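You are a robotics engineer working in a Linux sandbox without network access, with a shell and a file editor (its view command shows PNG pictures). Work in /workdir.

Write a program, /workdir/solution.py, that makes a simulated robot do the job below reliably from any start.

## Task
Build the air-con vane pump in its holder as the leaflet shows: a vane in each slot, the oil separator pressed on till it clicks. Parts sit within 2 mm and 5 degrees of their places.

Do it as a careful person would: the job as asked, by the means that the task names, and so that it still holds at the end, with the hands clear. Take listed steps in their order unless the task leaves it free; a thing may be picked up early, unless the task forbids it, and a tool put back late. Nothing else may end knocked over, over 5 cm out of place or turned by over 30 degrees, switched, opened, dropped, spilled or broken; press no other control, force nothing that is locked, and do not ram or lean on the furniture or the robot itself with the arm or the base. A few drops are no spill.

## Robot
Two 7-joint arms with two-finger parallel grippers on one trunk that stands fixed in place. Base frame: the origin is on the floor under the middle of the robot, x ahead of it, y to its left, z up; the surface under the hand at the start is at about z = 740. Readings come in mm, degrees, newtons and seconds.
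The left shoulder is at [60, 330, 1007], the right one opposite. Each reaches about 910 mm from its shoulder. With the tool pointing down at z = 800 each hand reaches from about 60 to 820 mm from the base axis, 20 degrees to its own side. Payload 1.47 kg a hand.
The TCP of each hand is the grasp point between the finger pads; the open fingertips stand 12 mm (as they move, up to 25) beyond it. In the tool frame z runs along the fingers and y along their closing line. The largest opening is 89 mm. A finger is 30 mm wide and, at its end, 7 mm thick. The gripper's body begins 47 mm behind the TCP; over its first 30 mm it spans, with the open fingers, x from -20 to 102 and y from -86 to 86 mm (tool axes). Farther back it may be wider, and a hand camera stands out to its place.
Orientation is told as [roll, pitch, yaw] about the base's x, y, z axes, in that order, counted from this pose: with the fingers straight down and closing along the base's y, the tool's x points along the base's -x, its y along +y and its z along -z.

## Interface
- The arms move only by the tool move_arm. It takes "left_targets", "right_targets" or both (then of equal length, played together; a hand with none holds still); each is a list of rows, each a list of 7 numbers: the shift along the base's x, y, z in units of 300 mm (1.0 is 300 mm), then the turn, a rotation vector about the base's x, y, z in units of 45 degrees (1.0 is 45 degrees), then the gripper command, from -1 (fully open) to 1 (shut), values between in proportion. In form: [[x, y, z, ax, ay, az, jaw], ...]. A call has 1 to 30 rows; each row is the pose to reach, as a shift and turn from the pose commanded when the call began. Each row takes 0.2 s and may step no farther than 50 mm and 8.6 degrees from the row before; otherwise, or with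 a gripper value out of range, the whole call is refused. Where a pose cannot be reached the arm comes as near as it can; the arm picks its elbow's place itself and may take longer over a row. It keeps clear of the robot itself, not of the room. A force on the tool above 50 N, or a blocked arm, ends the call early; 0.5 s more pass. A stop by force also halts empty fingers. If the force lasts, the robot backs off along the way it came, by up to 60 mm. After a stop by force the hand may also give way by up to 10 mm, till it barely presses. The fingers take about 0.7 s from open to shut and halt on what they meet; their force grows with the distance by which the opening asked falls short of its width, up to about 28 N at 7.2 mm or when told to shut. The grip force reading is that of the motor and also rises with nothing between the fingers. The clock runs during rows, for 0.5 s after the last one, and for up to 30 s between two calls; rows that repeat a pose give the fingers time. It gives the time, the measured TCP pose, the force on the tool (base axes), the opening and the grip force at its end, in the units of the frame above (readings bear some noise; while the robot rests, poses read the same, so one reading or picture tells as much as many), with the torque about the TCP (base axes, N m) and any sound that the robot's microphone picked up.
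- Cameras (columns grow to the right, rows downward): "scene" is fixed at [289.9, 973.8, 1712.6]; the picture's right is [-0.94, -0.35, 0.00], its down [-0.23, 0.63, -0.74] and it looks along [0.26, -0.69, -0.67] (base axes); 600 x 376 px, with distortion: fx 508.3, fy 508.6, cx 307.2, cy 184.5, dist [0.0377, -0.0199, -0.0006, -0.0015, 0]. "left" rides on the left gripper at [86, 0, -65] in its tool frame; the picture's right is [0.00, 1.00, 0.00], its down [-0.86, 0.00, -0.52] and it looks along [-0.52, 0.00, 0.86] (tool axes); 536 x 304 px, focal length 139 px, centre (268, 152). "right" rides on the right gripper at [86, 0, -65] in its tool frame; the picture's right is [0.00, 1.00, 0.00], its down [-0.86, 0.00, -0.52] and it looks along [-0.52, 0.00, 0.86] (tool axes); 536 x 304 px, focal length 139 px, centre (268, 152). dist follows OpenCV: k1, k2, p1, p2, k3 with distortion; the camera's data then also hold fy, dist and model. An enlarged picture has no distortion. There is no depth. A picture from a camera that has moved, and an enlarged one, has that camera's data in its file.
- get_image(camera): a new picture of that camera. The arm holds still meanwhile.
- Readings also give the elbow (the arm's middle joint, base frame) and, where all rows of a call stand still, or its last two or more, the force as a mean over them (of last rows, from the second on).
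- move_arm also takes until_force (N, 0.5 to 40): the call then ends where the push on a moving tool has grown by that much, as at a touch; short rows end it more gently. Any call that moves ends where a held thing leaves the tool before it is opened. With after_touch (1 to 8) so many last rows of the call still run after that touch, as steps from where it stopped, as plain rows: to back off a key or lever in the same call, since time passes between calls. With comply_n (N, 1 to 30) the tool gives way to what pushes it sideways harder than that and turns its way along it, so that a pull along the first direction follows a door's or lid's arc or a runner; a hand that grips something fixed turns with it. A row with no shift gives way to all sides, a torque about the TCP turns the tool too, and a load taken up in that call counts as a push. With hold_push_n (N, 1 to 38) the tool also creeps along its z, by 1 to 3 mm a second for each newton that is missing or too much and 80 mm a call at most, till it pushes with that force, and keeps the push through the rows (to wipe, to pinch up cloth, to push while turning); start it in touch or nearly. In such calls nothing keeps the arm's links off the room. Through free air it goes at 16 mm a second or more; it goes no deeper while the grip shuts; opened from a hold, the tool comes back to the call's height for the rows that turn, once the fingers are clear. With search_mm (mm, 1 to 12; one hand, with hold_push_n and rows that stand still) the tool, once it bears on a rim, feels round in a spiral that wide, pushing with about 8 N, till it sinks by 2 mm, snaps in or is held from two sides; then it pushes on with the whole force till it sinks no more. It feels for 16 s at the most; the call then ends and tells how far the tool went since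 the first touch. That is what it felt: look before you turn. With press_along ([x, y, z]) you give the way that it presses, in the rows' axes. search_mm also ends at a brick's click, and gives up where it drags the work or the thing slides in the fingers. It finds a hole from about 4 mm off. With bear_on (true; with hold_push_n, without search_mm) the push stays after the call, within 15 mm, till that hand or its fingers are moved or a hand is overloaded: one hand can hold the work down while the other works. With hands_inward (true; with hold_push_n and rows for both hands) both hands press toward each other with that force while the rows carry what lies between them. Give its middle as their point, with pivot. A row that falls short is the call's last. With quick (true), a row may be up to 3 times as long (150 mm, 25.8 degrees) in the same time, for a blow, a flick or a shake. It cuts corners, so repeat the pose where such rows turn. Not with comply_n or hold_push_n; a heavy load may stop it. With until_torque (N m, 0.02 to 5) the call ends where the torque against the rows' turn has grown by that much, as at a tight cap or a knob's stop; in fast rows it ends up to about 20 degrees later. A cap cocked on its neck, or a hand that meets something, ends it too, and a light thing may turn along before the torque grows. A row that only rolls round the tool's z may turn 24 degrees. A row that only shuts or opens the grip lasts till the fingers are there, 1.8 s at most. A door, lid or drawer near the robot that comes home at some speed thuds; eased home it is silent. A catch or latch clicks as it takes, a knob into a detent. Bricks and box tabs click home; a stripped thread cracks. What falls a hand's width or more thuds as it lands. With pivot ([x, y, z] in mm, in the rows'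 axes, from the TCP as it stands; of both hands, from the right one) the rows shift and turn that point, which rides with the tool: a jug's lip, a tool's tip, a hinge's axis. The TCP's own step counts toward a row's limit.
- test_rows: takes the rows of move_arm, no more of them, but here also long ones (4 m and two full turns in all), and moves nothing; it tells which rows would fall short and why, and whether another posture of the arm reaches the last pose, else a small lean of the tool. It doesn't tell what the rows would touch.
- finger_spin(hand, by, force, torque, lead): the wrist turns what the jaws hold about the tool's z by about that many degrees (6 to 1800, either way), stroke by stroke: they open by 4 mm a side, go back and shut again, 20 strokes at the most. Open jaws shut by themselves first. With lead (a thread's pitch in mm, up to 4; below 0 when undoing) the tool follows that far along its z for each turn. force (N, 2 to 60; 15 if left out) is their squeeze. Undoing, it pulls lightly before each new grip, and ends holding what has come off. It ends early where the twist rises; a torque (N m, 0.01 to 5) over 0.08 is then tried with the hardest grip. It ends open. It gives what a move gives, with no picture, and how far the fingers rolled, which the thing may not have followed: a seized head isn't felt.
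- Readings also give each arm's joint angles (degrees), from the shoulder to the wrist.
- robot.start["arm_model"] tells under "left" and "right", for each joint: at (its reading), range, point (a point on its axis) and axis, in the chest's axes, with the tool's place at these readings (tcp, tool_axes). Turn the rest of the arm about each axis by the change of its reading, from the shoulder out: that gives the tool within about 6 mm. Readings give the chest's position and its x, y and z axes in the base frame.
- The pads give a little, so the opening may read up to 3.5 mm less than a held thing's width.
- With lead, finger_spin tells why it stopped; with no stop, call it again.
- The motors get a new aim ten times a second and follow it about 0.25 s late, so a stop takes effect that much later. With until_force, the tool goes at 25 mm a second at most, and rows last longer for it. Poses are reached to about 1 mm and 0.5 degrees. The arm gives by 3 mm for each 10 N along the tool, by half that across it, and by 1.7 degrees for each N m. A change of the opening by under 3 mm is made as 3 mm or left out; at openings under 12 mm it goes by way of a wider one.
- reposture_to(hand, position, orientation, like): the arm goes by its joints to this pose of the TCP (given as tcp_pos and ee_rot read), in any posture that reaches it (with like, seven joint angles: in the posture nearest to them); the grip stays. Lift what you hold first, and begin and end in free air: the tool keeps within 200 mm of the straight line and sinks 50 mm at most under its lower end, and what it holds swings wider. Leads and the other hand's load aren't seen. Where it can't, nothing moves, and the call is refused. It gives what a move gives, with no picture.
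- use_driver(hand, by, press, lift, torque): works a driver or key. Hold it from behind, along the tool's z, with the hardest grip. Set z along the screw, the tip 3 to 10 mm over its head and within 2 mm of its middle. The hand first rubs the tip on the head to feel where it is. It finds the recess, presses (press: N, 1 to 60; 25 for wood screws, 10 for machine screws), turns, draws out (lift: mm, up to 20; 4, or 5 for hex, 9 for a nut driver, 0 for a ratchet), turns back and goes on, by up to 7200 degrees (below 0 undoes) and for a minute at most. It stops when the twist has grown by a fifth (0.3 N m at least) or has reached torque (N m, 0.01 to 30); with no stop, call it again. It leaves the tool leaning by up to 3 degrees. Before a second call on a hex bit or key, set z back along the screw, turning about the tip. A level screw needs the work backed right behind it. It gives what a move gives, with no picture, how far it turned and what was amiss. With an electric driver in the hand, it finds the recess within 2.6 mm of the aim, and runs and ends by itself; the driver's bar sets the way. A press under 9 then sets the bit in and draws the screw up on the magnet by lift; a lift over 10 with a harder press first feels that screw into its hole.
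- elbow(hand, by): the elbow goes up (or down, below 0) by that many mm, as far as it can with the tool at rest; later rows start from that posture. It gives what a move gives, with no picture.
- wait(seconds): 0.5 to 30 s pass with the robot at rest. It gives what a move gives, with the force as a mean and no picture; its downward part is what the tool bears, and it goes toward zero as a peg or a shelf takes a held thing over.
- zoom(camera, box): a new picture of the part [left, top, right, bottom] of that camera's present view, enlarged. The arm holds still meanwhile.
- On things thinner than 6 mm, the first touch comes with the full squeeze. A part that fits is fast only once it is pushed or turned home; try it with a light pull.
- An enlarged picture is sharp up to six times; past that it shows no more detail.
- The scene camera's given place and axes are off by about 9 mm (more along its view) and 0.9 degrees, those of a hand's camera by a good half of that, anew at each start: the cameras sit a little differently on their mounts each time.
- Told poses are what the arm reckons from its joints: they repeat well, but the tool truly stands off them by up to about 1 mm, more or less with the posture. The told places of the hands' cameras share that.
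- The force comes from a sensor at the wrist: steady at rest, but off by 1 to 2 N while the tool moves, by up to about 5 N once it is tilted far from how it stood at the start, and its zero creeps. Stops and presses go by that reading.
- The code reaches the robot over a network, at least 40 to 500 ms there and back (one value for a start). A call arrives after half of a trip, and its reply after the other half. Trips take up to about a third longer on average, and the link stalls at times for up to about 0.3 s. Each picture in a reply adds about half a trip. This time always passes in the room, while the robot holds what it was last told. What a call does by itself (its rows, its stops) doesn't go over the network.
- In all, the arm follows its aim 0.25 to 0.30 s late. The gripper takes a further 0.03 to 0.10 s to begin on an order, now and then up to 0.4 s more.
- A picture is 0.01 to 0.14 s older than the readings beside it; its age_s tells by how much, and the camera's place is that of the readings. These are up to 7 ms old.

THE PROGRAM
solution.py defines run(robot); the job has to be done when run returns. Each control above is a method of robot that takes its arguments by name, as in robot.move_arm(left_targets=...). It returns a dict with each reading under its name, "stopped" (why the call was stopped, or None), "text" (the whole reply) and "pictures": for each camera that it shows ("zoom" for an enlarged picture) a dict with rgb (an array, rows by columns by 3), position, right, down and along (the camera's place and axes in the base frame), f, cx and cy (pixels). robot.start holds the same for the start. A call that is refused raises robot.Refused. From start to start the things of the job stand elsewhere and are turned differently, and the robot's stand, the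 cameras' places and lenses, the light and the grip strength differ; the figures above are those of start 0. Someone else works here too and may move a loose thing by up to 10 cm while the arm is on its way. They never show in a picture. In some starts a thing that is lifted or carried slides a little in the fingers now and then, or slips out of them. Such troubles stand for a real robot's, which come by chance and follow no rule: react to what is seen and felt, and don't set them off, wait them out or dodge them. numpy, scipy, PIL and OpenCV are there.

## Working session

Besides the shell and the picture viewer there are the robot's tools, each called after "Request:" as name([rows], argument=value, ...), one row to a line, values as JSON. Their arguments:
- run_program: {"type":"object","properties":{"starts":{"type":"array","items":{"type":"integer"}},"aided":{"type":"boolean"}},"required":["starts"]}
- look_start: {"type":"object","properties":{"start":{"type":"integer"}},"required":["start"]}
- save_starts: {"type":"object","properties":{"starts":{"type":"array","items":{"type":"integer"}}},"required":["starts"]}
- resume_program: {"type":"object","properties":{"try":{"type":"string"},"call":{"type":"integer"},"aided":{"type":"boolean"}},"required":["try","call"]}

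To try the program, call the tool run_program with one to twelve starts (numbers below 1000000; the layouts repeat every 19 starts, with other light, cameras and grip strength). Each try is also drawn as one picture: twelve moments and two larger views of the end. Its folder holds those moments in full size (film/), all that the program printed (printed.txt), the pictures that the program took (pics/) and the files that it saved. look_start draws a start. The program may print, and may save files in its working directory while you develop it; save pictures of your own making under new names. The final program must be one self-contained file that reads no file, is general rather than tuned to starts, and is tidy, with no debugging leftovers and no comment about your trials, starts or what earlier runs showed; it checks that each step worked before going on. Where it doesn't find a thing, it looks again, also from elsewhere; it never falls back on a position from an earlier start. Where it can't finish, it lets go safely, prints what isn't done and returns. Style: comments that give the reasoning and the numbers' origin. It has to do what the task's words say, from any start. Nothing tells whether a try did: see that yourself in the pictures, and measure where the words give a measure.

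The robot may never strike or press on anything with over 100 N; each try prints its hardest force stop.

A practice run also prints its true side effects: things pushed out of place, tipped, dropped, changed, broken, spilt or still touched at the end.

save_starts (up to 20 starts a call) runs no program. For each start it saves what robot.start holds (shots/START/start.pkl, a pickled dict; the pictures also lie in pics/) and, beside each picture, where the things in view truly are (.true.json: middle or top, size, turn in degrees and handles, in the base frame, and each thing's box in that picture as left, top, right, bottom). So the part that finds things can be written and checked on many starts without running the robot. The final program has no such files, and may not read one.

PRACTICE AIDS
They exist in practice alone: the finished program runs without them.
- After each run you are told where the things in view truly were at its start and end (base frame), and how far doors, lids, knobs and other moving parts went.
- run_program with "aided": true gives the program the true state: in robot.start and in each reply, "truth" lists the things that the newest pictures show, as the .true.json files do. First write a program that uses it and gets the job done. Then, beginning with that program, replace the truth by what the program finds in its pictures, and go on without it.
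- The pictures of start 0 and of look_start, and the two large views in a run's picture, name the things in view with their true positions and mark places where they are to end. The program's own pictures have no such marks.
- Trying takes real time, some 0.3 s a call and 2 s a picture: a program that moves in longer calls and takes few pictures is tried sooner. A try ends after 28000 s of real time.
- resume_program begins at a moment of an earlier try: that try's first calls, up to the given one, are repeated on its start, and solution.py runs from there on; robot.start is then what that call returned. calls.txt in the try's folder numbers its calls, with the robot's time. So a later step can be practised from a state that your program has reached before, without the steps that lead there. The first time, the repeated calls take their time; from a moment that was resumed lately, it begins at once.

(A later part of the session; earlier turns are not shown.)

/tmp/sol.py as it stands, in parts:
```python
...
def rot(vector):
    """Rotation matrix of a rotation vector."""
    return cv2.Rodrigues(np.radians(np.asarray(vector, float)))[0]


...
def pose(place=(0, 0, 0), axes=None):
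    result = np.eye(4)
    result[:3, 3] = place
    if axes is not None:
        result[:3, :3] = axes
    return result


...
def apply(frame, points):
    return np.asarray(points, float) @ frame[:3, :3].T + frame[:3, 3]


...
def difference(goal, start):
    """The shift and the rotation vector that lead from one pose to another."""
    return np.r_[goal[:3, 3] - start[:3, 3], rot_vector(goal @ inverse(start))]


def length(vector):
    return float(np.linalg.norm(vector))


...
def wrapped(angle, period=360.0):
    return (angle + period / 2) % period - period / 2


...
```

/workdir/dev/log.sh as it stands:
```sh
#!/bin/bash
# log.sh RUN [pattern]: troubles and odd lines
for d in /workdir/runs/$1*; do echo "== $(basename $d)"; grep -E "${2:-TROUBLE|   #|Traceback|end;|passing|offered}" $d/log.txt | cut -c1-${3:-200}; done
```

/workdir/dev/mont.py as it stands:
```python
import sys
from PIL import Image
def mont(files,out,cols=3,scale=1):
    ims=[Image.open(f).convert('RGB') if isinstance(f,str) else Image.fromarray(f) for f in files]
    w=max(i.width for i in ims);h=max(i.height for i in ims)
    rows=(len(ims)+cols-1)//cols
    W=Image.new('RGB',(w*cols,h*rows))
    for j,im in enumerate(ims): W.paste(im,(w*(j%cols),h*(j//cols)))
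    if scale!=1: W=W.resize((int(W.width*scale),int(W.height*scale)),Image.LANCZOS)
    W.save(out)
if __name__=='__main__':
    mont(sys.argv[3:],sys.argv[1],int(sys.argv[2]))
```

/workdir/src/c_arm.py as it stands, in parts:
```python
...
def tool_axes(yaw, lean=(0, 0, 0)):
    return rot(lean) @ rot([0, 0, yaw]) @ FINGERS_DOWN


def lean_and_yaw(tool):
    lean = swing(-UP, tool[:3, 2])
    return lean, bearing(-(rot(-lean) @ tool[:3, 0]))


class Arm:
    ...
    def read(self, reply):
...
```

Request:
run_program(starts=[78,79,80,81,77,85])

```text
start 78: the program ran to its end; ended at 895 s after 583 calls; force stops 0; side effects: none; picture: runs/018_start78/film.png
truly, at the start (base frame, mm): dowel pin middle [527.0, 205.0, 779.0], turned -90.0 degrees; dowel pin middle [582.0, 205.0, 779.0], turned -90.0 degrees; oval-bore cylinder middle [469.0, 128.0, 768.0], turned 27.0 degrees; slotted rotor middle [747.0, 177.0, 799.0], turned -129.0 degrees; sliding vane middle [547.0, -10.0, 770.0], turned -90.0 degrees; sliding vane middle [547.0, -48.0, 770.0], turned -90.0 degrees; sliding vane middle [547.0, -86.0, 770.0], turned -90.0 degrees; sliding vane middle [547.0, -124.0, 770.0], turned -90.0 degrees; sliding vane middle [547.0, -162.0, 770.0], turned -90.0 degrees; compressor rear plate middle [474.0, -192.0, 763.0], turned 173.0 degrees; oil separator middle [666.0, -201.0, 765.0], turned 28.0 degrees; compressor front head middle [597.0, 90.0, 776.0], turned -90.0 degrees
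truly, at the end (base frame, mm): dowel pin middle [636.0, 91.0, 816.0], turned -89.0 degrees; oval-bore cylinder middle [598.0, 91.0, 816.0], turned -89.0 degrees; slotted rotor middle [598.0, 91.0, 805.0], turned -162.0 degrees; compressor rear plate middle [598.0, 91.0, 847.0], turned -89.0 degrees; oil separator middle [598.0, 91.0, 864.0], turned 106.0 degrees; yellow patch lead middle [556.0, 840.0, 742.0]
The pump is built.

start 79: the program ran to its end; ended at 934 s after 560 calls; force stops 0; side effects: none; picture: runs/018_start79/film.png
truly, at the start (base frame, mm): dowel pin middle [577.0, 155.0, 779.0], turned -90.0 degrees; dowel pin middle [632.0, 155.0, 779.0], turned -90.0 degrees; oval-bore cylinder middle [647.0, 245.0, 770.0], turned 168.0 degrees; slotted rotor middle [782.0, 142.0, 799.0], turned -144.0 degrees; sliding vane middle [597.0, -60.0, 770.0], turned -90.0 degrees; sliding vane middle [597.0, -98.0, 770.0], turned -90.0 degrees; sliding vane middle [597.0, -136.0, 770.0], turned -90.0 degrees; sliding vane middle [597.0, -174.0, 770.0], turned -90.0 degrees; sliding vane middle [597.0, -212.0, 770.0], turned -90.0 degrees; compressor rear plate middle [524.0, -123.0, 764.0], turned -167.0 degrees; oil separator middle [617.0, -275.0, 758.0], turned -49.0 degrees; compressor front head middle [647.0, 40.0, 776.0], turned -90.0 degrees; red work board middle [677.0, 40.0, 766.0], turned -90.0 degrees
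truly, at the end (base frame, mm): dowel pin middle [609.0, 41.0, 816.0], turned -107.0 degrees; dowel pin middle [685.0, 40.0, 816.0], turned -106.0 degrees; oval-bore cylinder middle [647.0, 41.0, 816.0], turned 89.0 degrees; slotted rotor middle [647.0, 40.0, 805.0], turned -166.0 degrees; sliding vane middle [663.0, 34.0, 816.0], turned -21.0 degrees; sliding vane middle [658.0, 54.0, 816.0], turned -129.0 degrees; sliding vane middle [638.0, 55.0, 816.0], turned -57.0 degrees; sliding vane middle [630.0, 36.0, 816.0], turned 15.0 degrees; sliding vane middle [646.0, 23.0, 816.0], turned -94.0 degrees; compressor rear plate middle [647.0, 41.0, 847.0], turned -91.0 degrees; oil separator middle [647.0, 41.0, 864.0], turned -21.0 degrees; yellow patch lead middle [605.0, 790.0, 742.0]
The pump is built.

start 80: the program ran to its end; ended at 997 s after 694 calls; force stops 0; side effects: none; picture: runs/018_start80/film.png
truly, at the start (base frame, mm): dowel pin middle [627.0, 205.0, 779.0], turned -90.0 degrees; dowel pin middle [682.0, 205.0, 779.0], turned -90.0 degrees; oval-bore cylinder middle [556.0, 34.0, 766.0], turned -137.0 degrees; slotted rotor middle [564.0, 267.0, 787.0], turned -141.0 degrees; sliding vane middle [647.0, -10.0, 770.0], turned -90.0 degrees; sliding vane middle [647.0, -48.0, 770.0], turned -90.0 degrees; sliding vane middle [647.0, -86.0, 770.0], turned -90.0 degrees; sliding vane middle [647.0, -124.0, 770.0], turned -90.0 degrees; sliding vane middle [647.0, -162.0, 770.0], turned -90.0 degrees; compressor rear plate middle [730.0, -77.0, 765.0], turned -66.0 degrees; oil separator middle [645.0, -212.0, 758.0], turned -56.0 degrees
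truly, at the end (base frame, mm): dowel pin middle [735.0, 88.0, 816.0], turned -107.0 degrees; oval-bore cylinder middle [697.0, 90.0, 816.0], turned -93.0 degrees; slotted rotor middle [697.0, 90.0, 805.0], turned -168.0 degrees; compressor rear plate middle [698.0, 90.0, 847.0], turned -93.0 degrees; oil separator middle [701.0, 92.0, 872.0], turned -90.0 degrees
Stopped: the oil separator couldn't be fitted.
Not fitted: oil separator.

start 81: the program ran to its end; ended at 813 s after 443 calls; force stops 0; side effects: none; picture: runs/018_start81/film.png
truly, at the start (base frame, mm): dowel pin middle [577.0, 105.0, 779.0], turned -90.0 degrees; dowel pin middle [632.0, 105.0, 779.0], turned -90.0 degrees; oval-bore cylinder middle [776.0, 234.0, 770.0], turned 91.0 degrees; slotted rotor middle [510.0, 83.0, 787.0], turned 116.0 degrees; sliding vane middle [597.0, -110.0, 770.0], turned -90.0 degrees; sliding vane middle [597.0, -148.0, 770.0], turned -90.0 degrees; sliding vane middle [597.0, -186.0, 770.0], turned -90.0 degrees; sliding vane middle [597.0, -224.0, 770.0], turned -90.0 degrees; sliding vane middle [597.0, -262.0, 770.0], turned -90.0 degrees; compressor rear plate middle [546.0, -341.0, 753.0], turned -73.0 degrees; oil separator middle [552.0, -210.0, 770.0], turned 132.0 degrees; compressor front head middle [647.0, -10.0, 776.0], turned -90.0 degrees; red work board middle [677.0, -10.0, 766.0], turned -90.0 degrees
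truly, at the end (base frame, mm): oval-bore cylinder middle [646.0, -10.0, 816.0], turned 93.0 degrees; slotted rotor middle [646.0, -10.0, 827.0], turned 58.0 degrees; sliding vane middle [650.0, -79.0, 770.0], turned -85.0 degrees; sliding vane middle [597.0, -148.0, 770.0], turned -90.0 degrees; sliding vane middle [597.0, -186.0, 770.0], turned -90.0 degrees; sliding vane middle [597.0, -224.0, 770.0], turned -90.0 degrees; sliding vane middle [597.0, -262.0, 770.0], turned -90.0 degrees; compressor rear plate middle [546.0, -341.0, 753.0], turned -73.0 degrees; oil separator middle [552.0, -210.0, 770.0], turned 132.0 degrees; yellow patch lead middle [605.0, 740.0, 742.0]; yellow banana plug middle [738.0, 714.0, 746.0], turned 90.0 degrees
Stopped: the vane 1 couldn't be fitted.
Not fitted: vane 1, vane 2, vane 3, vane 4, vane 5, rear plate, oil separator.

start 77: the program ran to its end; ended at 1066 s after 705 calls; force stops 0; side effects: none; picture: runs/018_start77/film.png
truly, at the start (base frame, mm): dowel pin middle [627.0, 205.0, 779.0], turned -90.0 degrees; dowel pin middle [682.0, 205.0, 779.0], turned -90.0 degrees; oval-bore cylinder middle [735.0, 358.0, 770.0], turned 78.0 degrees; slotted rotor middle [844.0, 243.0, 799.0], turned 30.0 degrees; sliding vane middle [647.0, -10.0, 770.0], turned -90.0 degrees; sliding vane middle [647.0, -48.0, 770.0], turned -90.0 degrees; sliding vane middle [647.0, -86.0, 770.0], turned -90.0 degrees; sliding vane middle [647.0, -124.0, 770.0], turned -90.0 degrees; sliding vane middle [647.0, -162.0, 770.0], turned -90.0 degrees; compressor rear plate middle [819.0, -8.0, 765.0], turned -149.0 degrees; oil separator middle [614.0, -252.0, 758.0], turned 45.0 degrees; compressor front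 head middle [697.0, 90.0, 776.0], turned -90.0 degrees
truly, at the end (base frame, mm): dowel pin middle [735.0, 90.0, 816.0], turned -104.0 degrees; oval-bore cylinder middle [697.0, 90.0, 816.0], turned 91.0 degrees; slotted rotor middle [697.0, 90.0, 805.0], turned -16.0 degrees; sliding vane middle [713.0, 85.0, 816.0], turned -15.0 degrees; sliding vane middle [707.0, 105.0, 816.0], turned -123.0 degrees; sliding vane middle [686.0, 103.0, 816.0], turned -51.0 degrees; sliding vane middle [681.0, 84.0, 816.0], turned -159.0 degrees; sliding vane middle [697.0, 72.0, 816.0], turned -88.0 degrees; compressor rear plate middle [697.0, 90.0, 847.0], turned -89.0 degrees; oil separator middle [697.0, 90.0, 864.0], turned 31.0 degrees
The pump is built.

start 85: the program ran to its end; ended at 739 s after 498 calls; force stops 0; side effects: pressed on shopfront with the arm or base; picture: runs/018_start85/film.png
truly, at the start (base frame, mm): dowel pin middle [627.0, 255.0, 779.0], turned -90.0 degrees; dowel pin middle [682.0, 255.0, 779.0], turned -90.0 degrees; oval-bore cylinder middle [690.0, 362.0, 770.0], turned 137.0 degrees; slotted rotor middle [825.0, 347.0, 799.0], turned 126.0 degrees; sliding vane middle [647.0, 40.0, 770.0], turned -90.0 degrees; sliding vane middle [647.0, 2.0, 770.0], turned -90.0 degrees; sliding vane middle [647.0, -36.0, 770.0], turned -90.0 degrees; sliding vane middle [647.0, -74.0, 770.0], turned -90.0 degrees; sliding vane middle [647.0, -112.0, 770.0], turned -90.0 degrees; compressor rear plate middle [727.0, -200.0, 753.0], turned -120.0 degrees; oil separator middle [538.0, 21.0, 758.0], turned -48.0 degrees
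truly, at the end (base frame, mm): dowel pin middle [659.0, 141.0, 816.0], turned -105.0 degrees; dowel pin middle [735.0, 140.0, 816.0], turned -105.0 degrees; oval-bore cylinder middle [697.0, 141.0, 816.0], turned 89.0 degrees; slotted rotor middle [697.0, 141.0, 805.0], turned 122.0 degrees; sliding vane middle [708.0, 154.0, 816.0], turned -129.0 degrees; sliding vane middle [687.0, 157.0, 816.0], turned -57.0 degrees; sliding vane middle [680.0, 136.0, 816.0], turned 15.0 degrees; sliding vane middle [696.0, 123.0, 816.0], turned -94.0 degrees; sliding vane middle [713.0, 134.0, 816.0], turned -22.0 degrees; compressor rear plate middle [697.0, 141.0, 847.0], turned -91.0 degrees; oil separator middle [538.0, 21.0, 758.0], turned -48.0 degrees
Stopped: the oil separator couldn't be fitted.
Setback: the right arm didn't get there: stopped in row 4 (right hand): the arm was blocked (forearm on something outside); the commanded pose is now the measured one.
Setback: the right arm didn't get there: stopped in row 4 (right hand): the arm was blocked (forearm on something outside); the commanded pose is now the measured one.
Setback: the right arm didn't get there: stopped in row 4 (right hand): the arm was blocked; the commanded pose is now the measured one.
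Not fitted: oil separator.
```

```bash
cd /workdir && dev/log.sh 018 "" 230
```

```text
== 018_start77
[193s c116 v28]    # move_arm stopped in row 6 (left hand): the arm was blocked; the commanded pose is now the measured one
[322s c210 v37] TROUBLE the dowel pin 2 doesn't go home
[398s c262 v42] TROUBLE the cylinder isn't where it was
[640s c436 v64]    # move_arm stopped in row 5 (left hand): the held thing left the tool; the commanded pose is now the measured one
[640s c436 v64] TROUBLE the vane 2 has slipped out of the fingers
[757s c510 v73]    # move_arm stopped in row 5 (left hand): the held thing left the tool; the commanded pose is now the measured one
[757s c510 v73] TROUBLE the vane 3 has slipped out of the fingers
[1057s c701 v94]    # move_arm heard: snap
[1066s c705 v94] end; cpu 104.12 elbow min y -400.10
== 018_start78
[373s c244 v38] TROUBLE the rotor isn't where it was
[434s c281 v45] TROUBLE the left arm didn't get there: it fell short
[886s c579 v78]    # move_arm heard: snap
[894s c583 v78] end; cpu 103.10 elbow min y -384.90
== 018_start79
[925s c556 v79]    # move_arm heard: snap
[934s c560 v79] end; cpu 99.01 elbow min y -408.10
== 018_start80
[750s c531 v72] TROUBLE the oil separator doesn't go home
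[780s c551 v73]    # move_arm stopped in row 6 (left hand): the arm was blocked (hand on something outside); the commanded pose is now the measured one
[784s c554 v73] TROUBLE the oil separator doesn't go home
[814s c574 v74]    # move_arm stopped in row 6 (left hand): the arm was blocked (hand on something outside); the commanded pose is now the measured one
[820s c577 v74] TROUBLE the oil separator doesn't go home
[856s c601 v75] TROUBLE the oil separator doesn't go home
[886s c621 v76]    # move_arm stopped in row 6 (left hand): the arm was blocked (hand on something outside); the commanded pose is now the measured one
[890s c624 v76] TROUBLE the oil separator doesn't go home
[920s c644 v77]    # move_arm stopped in row 6 (left hand): the arm was blocked (hand on something outside); the commanded pose is now the measured one
[924s c647 v77] TROUBLE the oil separator doesn't go home
[954s c667 v78]    # move_arm stopped in row 6 (left hand): the arm was blocked (hand on something outside); the commanded pose is now the measured one
[958s c670 v78] TROUBLE the oil separator doesn't go home
[989s c690 v79]    # move_arm stopped in row 6 (left hand): the arm was blocked (hand on something outside); the commanded pose is now the measured one
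[993s c693 v79] TROUBLE the oil separator doesn't go home
[997s c694 v79] end; cpu 88.78 elbow min y -398.00
== 018_start81
[395s c234 v39] TROUBLE the rotor isn't where it was
[446s c259 v45] passing [ -7.79   4.5  104.16] 0.00 13.55 76.76
[474s c268 v47] offered [ 1.46 -0.75  3.3   0.31  0.41 -0.43] 0.52
[524s c298 v50] TROUBLE the rotor isn't in its place
[611s c346 v58]    # move_arm heard: thud stopped in row 5 (right hand): the held thing left the tool; the commanded pose is now the measured one
[611s c346 v58] TROUBLE the vane 1 has slipped out of the fingers
[627s c354 v60] TROUBLE the vane 1 isn't where it was
[647s c363 v62] TROUBLE the vane 1 isn't where it was
[682s c382 v64] TROUBLE the fingers didn't shut on the vane 1
[726s c404 v66] TROUBLE the fingers didn't shut on the vane 1
[749s c413 v68] TROUBLE the vane 1 isn't where it was
[771s c422 v70] TROUBLE the vane 1 isn't where it was
[807s c441 v72] TROUBLE the fingers didn't shut on the vane 1
[813s c443 v72] end; cpu 114.25 elbow min y -429.10
== 018_start85
[100s c55 v18]    # move_arm the right forearm leant on something, up to 30 N stopped in row 7 (right hand): the arm was blocked; the commanded pose is now the measured one
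[710s c481 v70]    # move_arm the right forearm leant on something, up to 173 N hardest press of base, trunk or arm so far: 171 N stopped in row 14 (right hand): the arm was blocked (forearm on something outside); the commanded po
[710s c481 v70] TROUBLE the right arm didn't get there: stopped in row 14 (right hand): the arm was blocked (forearm on something outside); the commanded pose is now the measured one
[712s c482 v70]    # move_arm the right forearm leant on something, up to 70 N hardest press of base, trunk or arm so far: 171 N stopped in row 3 (right hand): the arm was blocked (forearm on something outside); the commanded pose
[713s c483 v70]    # move_arm the right forearm leant on something, up to 17 N hardest press of base, trunk or arm so far: 171 N stopped in row 3 (right hand): the arm was blocked (forearm on something outside); the commanded pose
[713s c483 v70] TROUBLE the right arm didn't get there: stopped in row 3 (right hand): the arm was blocked (forearm on something outside); the commanded pose is now the measured one
[716s c484 v70]    # move_arm the right forearm leant on something, up to 62 N hardest press of base, trunk or arm so far: 171 N stopped in row 3 (right hand): the arm was blocked (forearm on something outside); the commanded pose
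[717s c485 v70]    # move_arm the right forearm leant on something, up to 19 N hardest press of base, trunk or arm so far: 171 N stopped in row 4 (right hand): the arm was blocked (forearm on something outside); the commanded pose
[717s c485 v70] TROUBLE the right arm didn't get there: stopped in row 4 (right hand): the arm was blocked (forearm on something outside); the commanded pose is now the measured one
[718s c486 v70]    # move_arm the right forearm leant on something, up to 35 N hardest press of base, trunk or arm so far: 171 N
[720s c487 v70]    # move_arm the right forearm leant on something, up to 58 N hardest press of base, trunk or arm so far: 171 N stopped in row 3 (right hand): the arm was blocked (forearm on something outside); the commanded pose
[720s c487 v70] TROUBLE the right arm didn't get there: stopped in row 3 (right hand): the arm was blocked (forearm on something outside); the commanded pose is now the measured one
[722s c488 v70]    # move_arm hardest press of base, trunk or arm so far: 171 N
[723s c489 v70]    # move_arm the right forearm leant on something, up to 15 N hardest press of base, trunk or arm so far: 171 N stopped in row 4 (right hand): the arm was blocked (forearm on something outside); the commanded pose
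[723s c489 v70] TROUBLE the right arm didn't get there: stopped in row 4 (right hand): the arm was blocked (forearm on something outside); the commanded pose is now the measured one
[724s c490 v70]    # move_arm the right forearm leant on something, up to 4 N hardest press of base, trunk or arm so far: 171 N
[727s c491 v70]    # move_arm the right forearm leant on something, up to 39 N hardest press of base, trunk or arm so far: 171 N stopped in row 4 (right hand): the arm was blocked (forearm on something outside); the commanded pose
[727s c491 v70] TROUBLE the right arm didn't get there: stopped in row 4 (right hand): the arm was blocked (forearm on something outside); the commanded pose is now the measured one
[728s c492 v70]    # move_arm hardest press of base, trunk or arm so far: 171 N
[730s c493 v70]    # move_arm the right forearm leant on something, up to 54 N hardest press of base, trunk or arm so far: 171 N stopped in row 5 (right hand): the arm was blocked (forearm on something outside); the commanded pose
[730s c493 v70] TROUBLE the right arm didn't get there: stopped in row 5 (right hand): the arm was blocked (forearm on something outside); the commanded pose is now the measured one
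[732s c494 v70]    # move_arm hardest press of base, trunk or arm so far: 171 N
[733s c495 v70]    # move_arm the right forearm leant on something, up to 29 N hardest press of base, trunk or arm so far: 171 N stopped in row 4 (right hand): the arm was blocked (forearm on something outside); the commanded pose
[733s c495 v70] TROUBLE the right arm didn't get there: stopped in row 4 (right hand): the arm was blocked (forearm on something outside); the commanded pose is now the measured one
[735s c496 v70]    # move_arm the right forearm leant on something, up to 36 N hardest press of base, trunk or arm so far: 171 N stopped in row 4 (right hand): the arm was blocked (forearm on something outside); the commanded pose
[737s c497 v70]    # move_arm the right forearm leant on something, up to 23 N hardest press of base, trunk or arm so far: 171 N stopped in row 4 (right hand): the arm was blocked (forearm on something outside); the commanded pose
[739s c498 v70]    # move_arm the right forearm leant on something, up to 44 N hardest press of base, trunk or arm so far: 171 N stopped in row 4 (right hand): the arm was blocked; the commanded pose is now the measured one
[739s c498 v70] end; cpu 81.12 elbow min y -369.10
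```

```bash
cd /workdir && grep -E "^(5[0-9]|47[6-9]|48[0-5]) " runs/018_start85/joints.txt | python3 -c "
import sys,re
for l in sys.stdin:
    m=re.findall(r'\[[^\]]*\]',l); print(l.split()[0],l.split()[1],*m[3:])
"; grep -n "c5[0-9] \|c47[0-9] \|c480" runs/018_start85/log.txt | cut -c1-250; sed -n '/^55\b/,+1p;/^481\b/,+1p' runs/018_start85/calls.txt | cut -c1-400
```

```text
50 wait [694, -41, 974] [26, 32, -2, 78, 1, 52, 9] [240, -244, 1228]
52 wait [694, -41, 974] [26, 32, -2, 78, 1, 52, 9] [240, -244, 1228]
54 move_arm [547, -160, 967] [23, 3, -4, 116, 1, 52, 11] [122, -308, 1297]
55 move_arm [417, -263, 958] [14, -21, -4, 140, -1, 60, 11] [6, -347, 1299]
56 move_arm [400, -281, 960] [13, -24, -5, 142, -2, 63, 10] [-10, -351, 1296]
57 move_arm [400, -281, 960] [13, -24, -5, 142, -2, 63, 10] [-10, -351, 1296]
58 wait [400, -281, 960] [13, -24, -5, 142, -2, 63, 10] [-10, -351, 1296]
476 move_arm [692, 141, 929] [53, 57, -25, 51, -1, 52, 46] [240, -125, 1126]
477 wait [692, 141, 929] [53, 57, -25, 51, -1, 52, 46] [240, -125, 1126]
479 wait [692, 141, 929] [53, 57, -25, 51, -1, 52, 46] [240, -125, 1126]
481 move_arm [440, -194, 927] [53, -13, -30, 136, -14, 54, 29] [68, -363, 1303]
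482 move_arm [435, -178, 941] [54, -13, -28, 133, -13, 58, 30] [69, -359, 1303]
483 move_arm [432, -184, 941] [53, -14, -28, 134, -13, 58, 30] [65, -364, 1303]
484 move_arm [429, -166, 966] [54, -13, -25, 130, -12, 63, 31] [65, -361, 1303]
485 move_arm [427, -175, 964] [53, -14, -26, 131, -13, 63, 30] [62, -365, 1303]
16:[82s c51 v17] patch [ 728.62 -184.23  780.  ] 3251 (0.91 [ 725.94 -199.44  752.96] 0.00 ['rear plate'])
17:[88s c53 v18] patch [554.61  16.32 780.  ] 625 (0.79 [536.96  22.58 758.17] 0.00 ['oil separator'])
18:[100s c55 v18]    # move_arm the right forearm leant on something, up to 30 N stopped in row 7 (right hand): the arm was blocked; the commanded pose is now the measured one
19:[100s c55 v18] search the right arm didn't get there: stopped in row 7 (right hand): the arm was blocked; the commanded pose is now the measured one
161:[698s c473 v68] down [ 0.24 -0.21 -0.09  0.11  0.25 -0.04] [-2.9 -2.8  2.2] [0.07 0.09 0.  ] short -0.09
162:[703s c478 v69] pump [-0.42  0.07  0.01  0.    0.    0.11] 0.77
163:[703s c478 v69] rotor [-0.01 -0.02  0.    0.   -0.   -0.  ] 0.70
164:[703s c478 v69] inspect rear plate [ 0.3   0.26  0.13  0.13 -0.02  0.06] 0.91
165:[705s c480 v70] pump [-0.03 -0.01  0.01  0.    0.    0.04] 0.75
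166:[705s c480 v70] rotor [ 0.   -0.01  0.    0.   -0.   -0.  ] 0.79
167:[705s c480 v70] inspect rear plate [ 0.31  0.28  0.07  0.15 -0.02  0.03] 0.90
55 100.2 s move_arm
56 102.8 s move_arm
481 709.7 s move_arm
482 711.9 s move_arm
```

View /workdir/runs/018_start85/film.png

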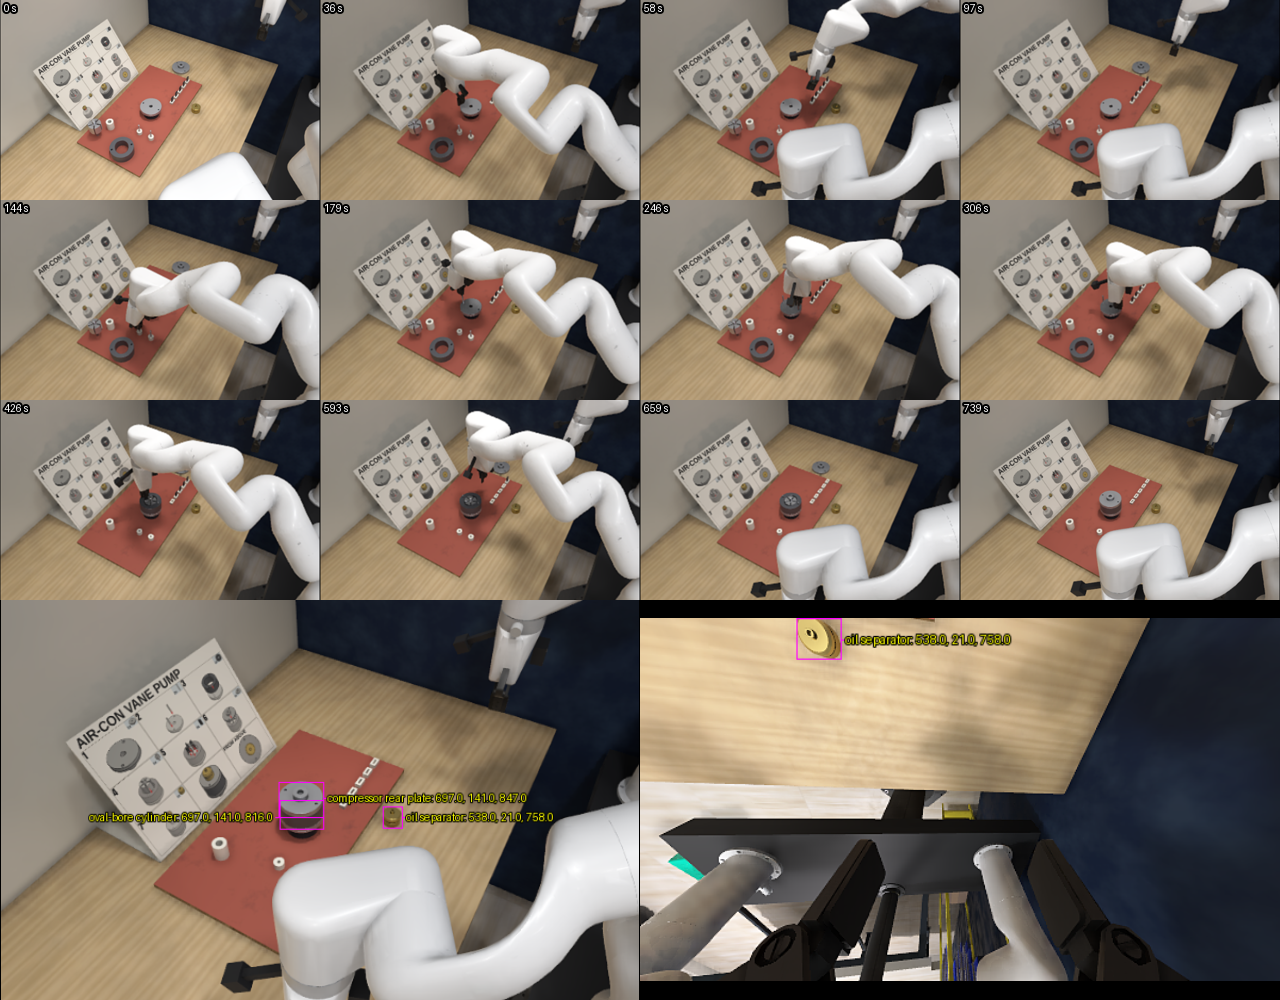

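```bash
cd /workdir && cat > /tmp/t.py <<'EOF'
exec(open('/workdir/dev/off.py').read())
import re
M=pickle.load(open('/workdir/shots/0/start.pkl','rb'))['arm_model']
def lines(side,q):
    m=M[side]; frame=pose([0,0,1007]); P=[];X=[]
    for p,a,an in zip(m['point'],m['axis'],q-m['at']):
        P.append(apply(frame,p));X.append(frame[:3,:3]@a);t=rot(an*np.array(a));frame=frame@pose(p-t@p,t)
    return np.array(P),np.array(X),frame@pose(m['tcp'],np.array(m['tool_axes']).T)
def follow(side,q,frames):
    for f in frames:
        for _ in range(2):
            P,X,T=lines(side,q); d=difference(f,T)
            J=np.c_[np.radians(np.cross(X,T[:3,3]-P)),X].T
            q=q+np.linalg.pinv(J)@d
    return q
errs=[]
for run in ('018_start85','018_start80','018_start81','018_start79'):
  prev=None
  for l in open(f'/workdir/runs/{run}/joints.txt'):
    m=[np.array(eval(x),float) for x in re.findall(r'\[[^\]]*\]',l)]
    if prev is not None and 'move_arm' in l:
      for side,k in (('left',0),('right',3)):
        q0,q1=prev[k+1],m[k+1]
        if length(m[k]-prev[k])>100 or abs(q1[6]-q0[6])>60:
            T0,T1=lines(side,q0)[2],lines(side,q1)[2]
            (l0,y0),(l1,y1)=lean_and_yaw(T0),lean_and_yaw(T1)
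            best=None
            for turn in (wrapped(y1-y0)+360*j for j in (-1,0,1)):
                if abs(turn)>350: continue
                fr=[pose(T0[:3,3]+(T1[:3,3]-T0[:3,3])*s,tool_axes(y0+turn*s,l0+(l1-l0)*s)) for s in np.linspace(0,1,25)[1:]]
                q=follow(side,q0,fr)
                if best is None or abs(q[6]-q1[6])<abs(best[6]-q1[6]): best=q
            e=lines(side,best)[0][3]-lines(side,q1)[0][3]; errs.append(length(e))
            if length(e)>25: print(run,l.split()[0],side,q0,q1,best.round(),e.round())
    prev=m
print(len(errs),np.percentile(errs,[50,75,90,97,100]))
EOF
python3 /tmp/t.py | tail -40
```

```text
218 [0.65 1.27 2.53 3.41 7.42]
```

```bash
cd /workdir && grep -n -A45 "plan oil sep" runs/018_start80/log.txt | cut -c1-210 | head -70; echo; grep -n -A32 "passing" runs/018_start81/log.txt | cut -c1-220
```

```text
171:[655s c477 v68] plan oil separator right [ 0.    0.7  32.11] 24.00 0 40
172-[672s c481 v69] measure oil separator [ 646.78 -211.88  740.11] [-0.   -0.   -0.01] 0.61
173-[682s c489 v69] gripped oil separator 40.10 40 [ 0.1  0.5 -0.9]
174-[684s c490 v69] lifted 40.10 [ 0.2  0.8 -1.3] [-0.03  0.06  0.01]
175-[692s c495 v70] in hand [ 0.34 -0.24  0.06 -0.04  0.05  0.  ] 0.21 40.10 [ 0.   0.6 -1.2]
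176-[692s c495 v70] free [-4.83  0.22  1.96  0.05 -5.86 -0.  ] 0.39
177-[696s c498 v71] pump [0.77 0.43 0.03 0.   0.   0.07] 0.76
178-[701s c502 v71] down [ 0.99 -0.25  9.88 -0.28  0.23  0.19] [-0.1  0.4 -1.6] [ 0.02 -0.03 -0.03] short 9.88
179-[702s c503 v71] down [ 0.79  0.05  9.28 -0.14  0.25  0.24] [ 0.3  0.5 -0.4] [ 0.05  0.03 -0.01] short 9.28
180-[704s c504 v71] down [ 0.29 -0.15  9.08  0.07  0.21  0.39] [-0.2  0.2  0.2] [-0.04  0.04 -0.02] short 9.08
181-[719s c512 v72] pump [ 0.45  0.01 -0.    0.    0.    0.  ] 0.33
182-[726s c517 v72] touch [ 0.67 -0.71  8.7  -0.24 -0.21 -0.01]
183-[728s c518 v72] press 5 [-0.53  0.19  8.   -0.12  0.19 -0.03] [ 0.6 -0.9  4.2] None
184-[730s c519 v72] press 9 [-0.43  0.19  7.8   0.01  0.22  0.09] [ 0.1 -0.7  9. ] None
185-[732s c520 v72] press 13 [-0.43  0.19  7.7   0.01  0.22  0.09] [-2.2  0.3 13.5] None
186-[733s c521 v72] press 17 [-0.53  0.19  7.6  -0.1  -0.17  0.1 ] [-0.8 -0.2 17.6] None
187-[735s c522 v72] press 21 [-0.53  0.09  7.5   0.22 -0.01  0.13] [-0.1 -0.3 21.1] None
188-[737s c523 v72] press 25 [-0.33  0.19  7.4   0.24  0.21 -0.19] [ 0.5  0.5 25. ] None
189-[739s c524 v72] press 29 [-0.43  0.19  7.4   0.14  0.04 -0.29] [-0.3  0.  28. ] None
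190-[740s c525 v72] press 33 [-0.33  0.19  7.3   0.09 -0.05  0.31] [-0.7  1.1 32.3] None
191-[742s c526 v72] press 36 [-0.33  0.19  7.3   0.05  0.09 -0.  ] [-1.6  0.4 35.9] None
192-[744s c527 v72] press 38 [-0.23  0.19  7.2  -0.   -0.    0.1 ] [-1.9  0.5 37.7] None
193-[746s c528 v72] press 38 [-0.23  0.09  7.2   0.04 -0.14  0.11] [-0.8  0.9 38.3] None
194-[748s c529 v72] pressed [8.7 8.  7.8 7.7 7.6 7.5 7.4 7.4 7.3 7.3 7.2 7.2] False
195-[750s c531 v72] TROUBLE the oil separator doesn't go home
196-[756s c536 v73] pump [ 0.04 -0.12  0.    0.    0.    0.  ] 0.33
197-[762s c541 v73] touch [0.52 0.01 8.3  0.01 0.22 0.29]
198-[764s c542 v73] press 5 [ 0.22  0.11  8.2  -0.1  -0.17  0.3 ] [ 1.  -1.1  4.3] None
199-[765s c543 v73] press 9 [ 0.22 -0.09  8.   -0.   -0.   -0.2 ] [ 0.1 -0.5  8.5] None
200-[767s c544 v73] press 13 [ 0.12  0.01  7.9  -0.06 -0.31 -0.19] [ 1.  -0.8 12.4] None
201-[769s c545 v73] press 17 [-0.08  0.01  7.7   0.22 -0.01 -0.07] [ 0.8  0.3 16.5] None
202-[771s c546 v73] press 21 [0.02 0.11 7.6  0.01 0.22 0.09] [ 2.8 -0.7 20.7] None
203-[772s c547 v73] press 25 [0.02 0.11 7.5  0.1  0.17 0.1 ] [ 0.3  0.6 25.4] None
204-[774s c548 v73] press 29 [-0.08  0.11  7.5  -0.   -0.   -0.  ] [-1.2  0.6 29.5] None
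205-[776s c549 v73] press 33 [ 0.02 -0.09  7.4   0.27  0.07  0.13] [ 0.7 -0.2 33. ] None
206-[778s c550 v73] press 36 [ 0.02 -0.09  7.4   0.27  0.07  0.13] [-0.7  0.2 35.5] None
207-[780s c551 v73]    # move_arm stopped in row 6 (left hand): the arm was blocked (hand on something outside); the commanded pose is now the measured one
208-[780s c551 v73] press 38 [ 0.92  0.01  8.2  -0.05 -0.09  0.1 ] [-0.4 -0.9  2.7] stopped in row 6 (left hand): the arm was blocked (hand on something outside); the commanded pose is now the measured one
209-[782s c552 v73] pressed [8.3 8.2 8.  7.9 7.7 7.6 7.5 7.5 7.4 7.4 8.2] False
210-[784s c554 v73] TROUBLE the oil separator doesn't go home
211-[790s c559 v74] pump [0.01 0.02 0.   0.   0.   0.07] 0.33
212-[796s c564 v74] touch [ 1.21 -0.22  8.2  -0.05 -0.09 -0.  ]
213-[798s c565 v74] press 5 [ 0.31  0.08  8.    0.15  0.26 -0.  ] [ 2.2 -1.3  4.8] None
214-[800s c566 v74] press 9 [0.21 0.18 7.9  0.14 0.04 0.01] [ 1.9 -0.4  8.2] None
215-[801s c567 v74] press 13 [0.41 0.18 7.7  0.11 0.4  0.09] [ 0.9  0.  13.2] None
216-[803s c568 v74] press 17 [ 0.21  0.18  7.7  -0.   -0.    0.1 ] [ 1.4 -0.1 16.3] None

83:[446s c259 v45] passing [ -7.79   4.5  104.16] 0.00 13.55 76.76
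84-[474s c268 v47] offered [ 1.46 -0.75  3.3   0.31  0.41 -0.43] 0.52
85-[489s c276 v47] gripped rotor 14.00 14 [-2.1  1.6  0.2]
86-[504s c283 v48] in hand [ 0.48  0.01  0.01  0.49 -0.06  1.19] 0.40 14.00 [-0.5 -0.5 -0.2]
87-[504s c283 v48] free [-6.93 -0.45  4.21  0.48 -3.18  0.59] 0.43
88-[509s c287 v49] pump [-0.93 -3.04  0.06  0.    0.    0.65] 0.59
89-[516s c291 v49] down [ 0.65  0.42  1.63  0.38 -0.3  -0.04] [1.6 0.6 2.5] [ 0.1  -0.07  0.04] short 1.63
90-[517s c292 v49] down [ 0.65  0.42  1.63  0.38 -0.3  -0.04] [1.7 0.8 2.6] [ 0.08 -0.08  0.04] short 1.63
91-[518s c293 v49] down [ 0.65  0.42  1.63  0.38 -0.3  -0.04] [1.8 0.9 2.2] [ 0.07 -0.07  0.03] short 1.63
92-[524s c298 v50] pump [-0.13 -0.3   0.04  0.    0.    0.99] 0.55
93-[524s c298 v50] inspect rotor [ 0.01  0.03 -0.33 -0.02  0.02 -0.41] 0.35
94-[524s c298 v50] TROUBLE the rotor isn't in its place
95-[530s c302 v51] measure rotor [646.59 -10.48 760.08] [  0.    -0.   -85.39] 0.49
96-[534s c305 v52] pump [0.1  1.19 0.26 0.   0.   0.44] 0.60
97-[534s c305 v52] inspect rotor [-0.03 -0.03  1.28  0.04  0.25 -0.08] 0.51
98-[534s c305 v52] plan vane 1 right [-6.    0.   48.75] 0.00 14 4
99-[545s c308 v53] measure vane 1 [ 597.38 -110.63  752.11] [ 0.5   1.07 90.88] 0.76
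100-[556s c316 v53] gripped vane 1 3.90 4 [-0.7 -0.3 -0.1]
101-[558s c317 v53] lifted 3.90 [-0.7 -0.5 -0.3] [ 0.07 -0.1   0.02]
102-[562s c321 v54] in hand [-1.14  0.81 -0.1  -0.17  0.04  0.  ] 0.55 3.90 [-0.7 -0.5  0.1]
103-[562s c321 v54] ends [1.   0.91]
104-[575s c325 v55] side [ 0.72  0.14 -0.44  0.    0.   -0.18] 0.49
105-[575s c325 v55] slid [-0.71  0.82 -0.77 -0.28  0.9  -0.  ] 0.57
106-[581s c329 v56] pump [ 0.45 -0.11  0.15  0.    0.    0.26] 0.54
107-[581s c329 v56] rotor [ 0.01  0.04  0.   -0.    0.   -0.59] 0.44
108-[586s c333 v56] down [ 0.29  0.43 33.31 -0.04 -0.34 -0.2 ] [-0.4 -0.2 -0.4] [ 0.02 -0.01  0.01] short 19.31
109-[587s c334 v56] down [ 0.49  0.63 33.21 -0.04 -0.34 -0.2 ] [-1.  -0.2 -0.2] [ 0.02 -0.03  0.01] short 19.21
110-[589s c335 v56] down [ 0.29  0.53 32.51 -0.05 -0.24 -0.2 ] [ 0.1 -0.2 -1.2] [ 0.04 -0.04  0.01] short 18.51
111-[594s c340 v57] in hand [ 0.   -0.01 -0.01  0.53 -0.    0.  ] 0.75 3.90 [-0.3 -0.1 -0.6]
112-[594s c340 v57] ends [1.  0.5]
113-[608s c344 v58] side [-0.36  0.54 -0.14  0.    0.   -0.08] 0.43
114-[608s c344 v58] slid [-0.36 -0.05 -0.3   0.67 -0.14  0.  ] 0.68
115-[611s c346 v58]    # move_arm heard: thud stopped in row 5 (right hand): the held thing left the tool; the commanded pose is now the measured one
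```

```bash
cd /workdir && grep -n "c23[0-9] \|c24[0-9] \|c25[0-9] \|c22[0-9] " runs/018_start81/log.txt | cut -c1-200; grep "patch" runs/018_start81/log.txt | head -8 | cut -c1-160; python3 dev/show.py 018_start81 39-48 c3 k1 && cp dev/a.png dev/b.png; python3 dev/show.py 018_start80 69-72 c2 k1
```

```text
70:[374s c221 v37] pump [ 1.09  2.39 -0.06  0.    0.    1.45] 0.70
71:[383s c226 v37] down [-0.35  0.33 -0.48 -0.11 -0.22 -0.22] [-0.2  0.1  0. ] [0.14 0.17 0.02] short -0.48
72:[390s c231 v38] pump [0.   0.31 0.   0.   0.   0.23] 0.42
73:[390s c231 v38] inspect cylinder [ 0.06 -0.1  -0.61 -0.27  0.04  0.37] 0.69
74:[395s c234 v39] measure rotor [514.3   89.41 738.83] [ 0.   -0.   66.43] 0.12
75:[395s c234 v39] TROUBLE the rotor isn't where it was
76:[404s c240 v41] patch [497.7  185.28 780.  ] 1213 (0.39 [500.94 193.09 765.01] 90.00 ['rotor'])
77:[416s c246 v43] patch [502.79 140.35 780.  ] 145 (0.68 [495.95 167.29 764.94] 90.00 ['rotor'])
78:[427s c250 v44] measure rotor [503.1  124.08 764.9 ] [-60.52 -78.81 -74.47] 0.49
79:[427s c250 v44] plan rotor left [12.58  2.45 57.  ] 90.00 0 50
80:[435s c253 v45] measure rotor [502.51 124.18 764.97] [-60.85 -78.26 -73.64] 0.51
81:[444s c258 v45] gripped rotor 49.70 50 [-0.2 -0.1  0.2]
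82:[446s c259 v45] lifted 49.70 [-0.2 -0.3 -5.4] [ 0.04 -0.02  0.  ]
83:[446s c259 v45] passing [ -7.79   4.5  104.16] 0.00 13.55 76.76
[97s c54 v17] patch [481.53 111.74 780.  ] 952 (0.78 [506.64  81.36 786.55] 0.00 ['rotor'])
[103s c56 v18] patch [ 562.68 -305.92  780.  ] 885 (0.49 [ 547.29 -344.05  752.86] 0.00 ['rear plate'])
[111s c58 v19] patch [ 556.2  -213.07  780.  ] 684 (0.86 [ 552.14 -212.8   770.11] 0.00 ['oil separator'])
[126s c64 v21] patch [780.69 236.8  780.  ] 3424 (0.70 [778.15 235.97 770.06] 0.00 ['cylinder'])
[404s c240 v41] patch [497.7  185.28 780.  ] 1213 (0.39 [500.94 193.09 765.01] 90.00 ['rotor'])
[416s c246 v43] patch [502.79 140.35 780.  ] 145 (0.68 [495.95 167.29 764.94] 90.00 ['rotor'])
```

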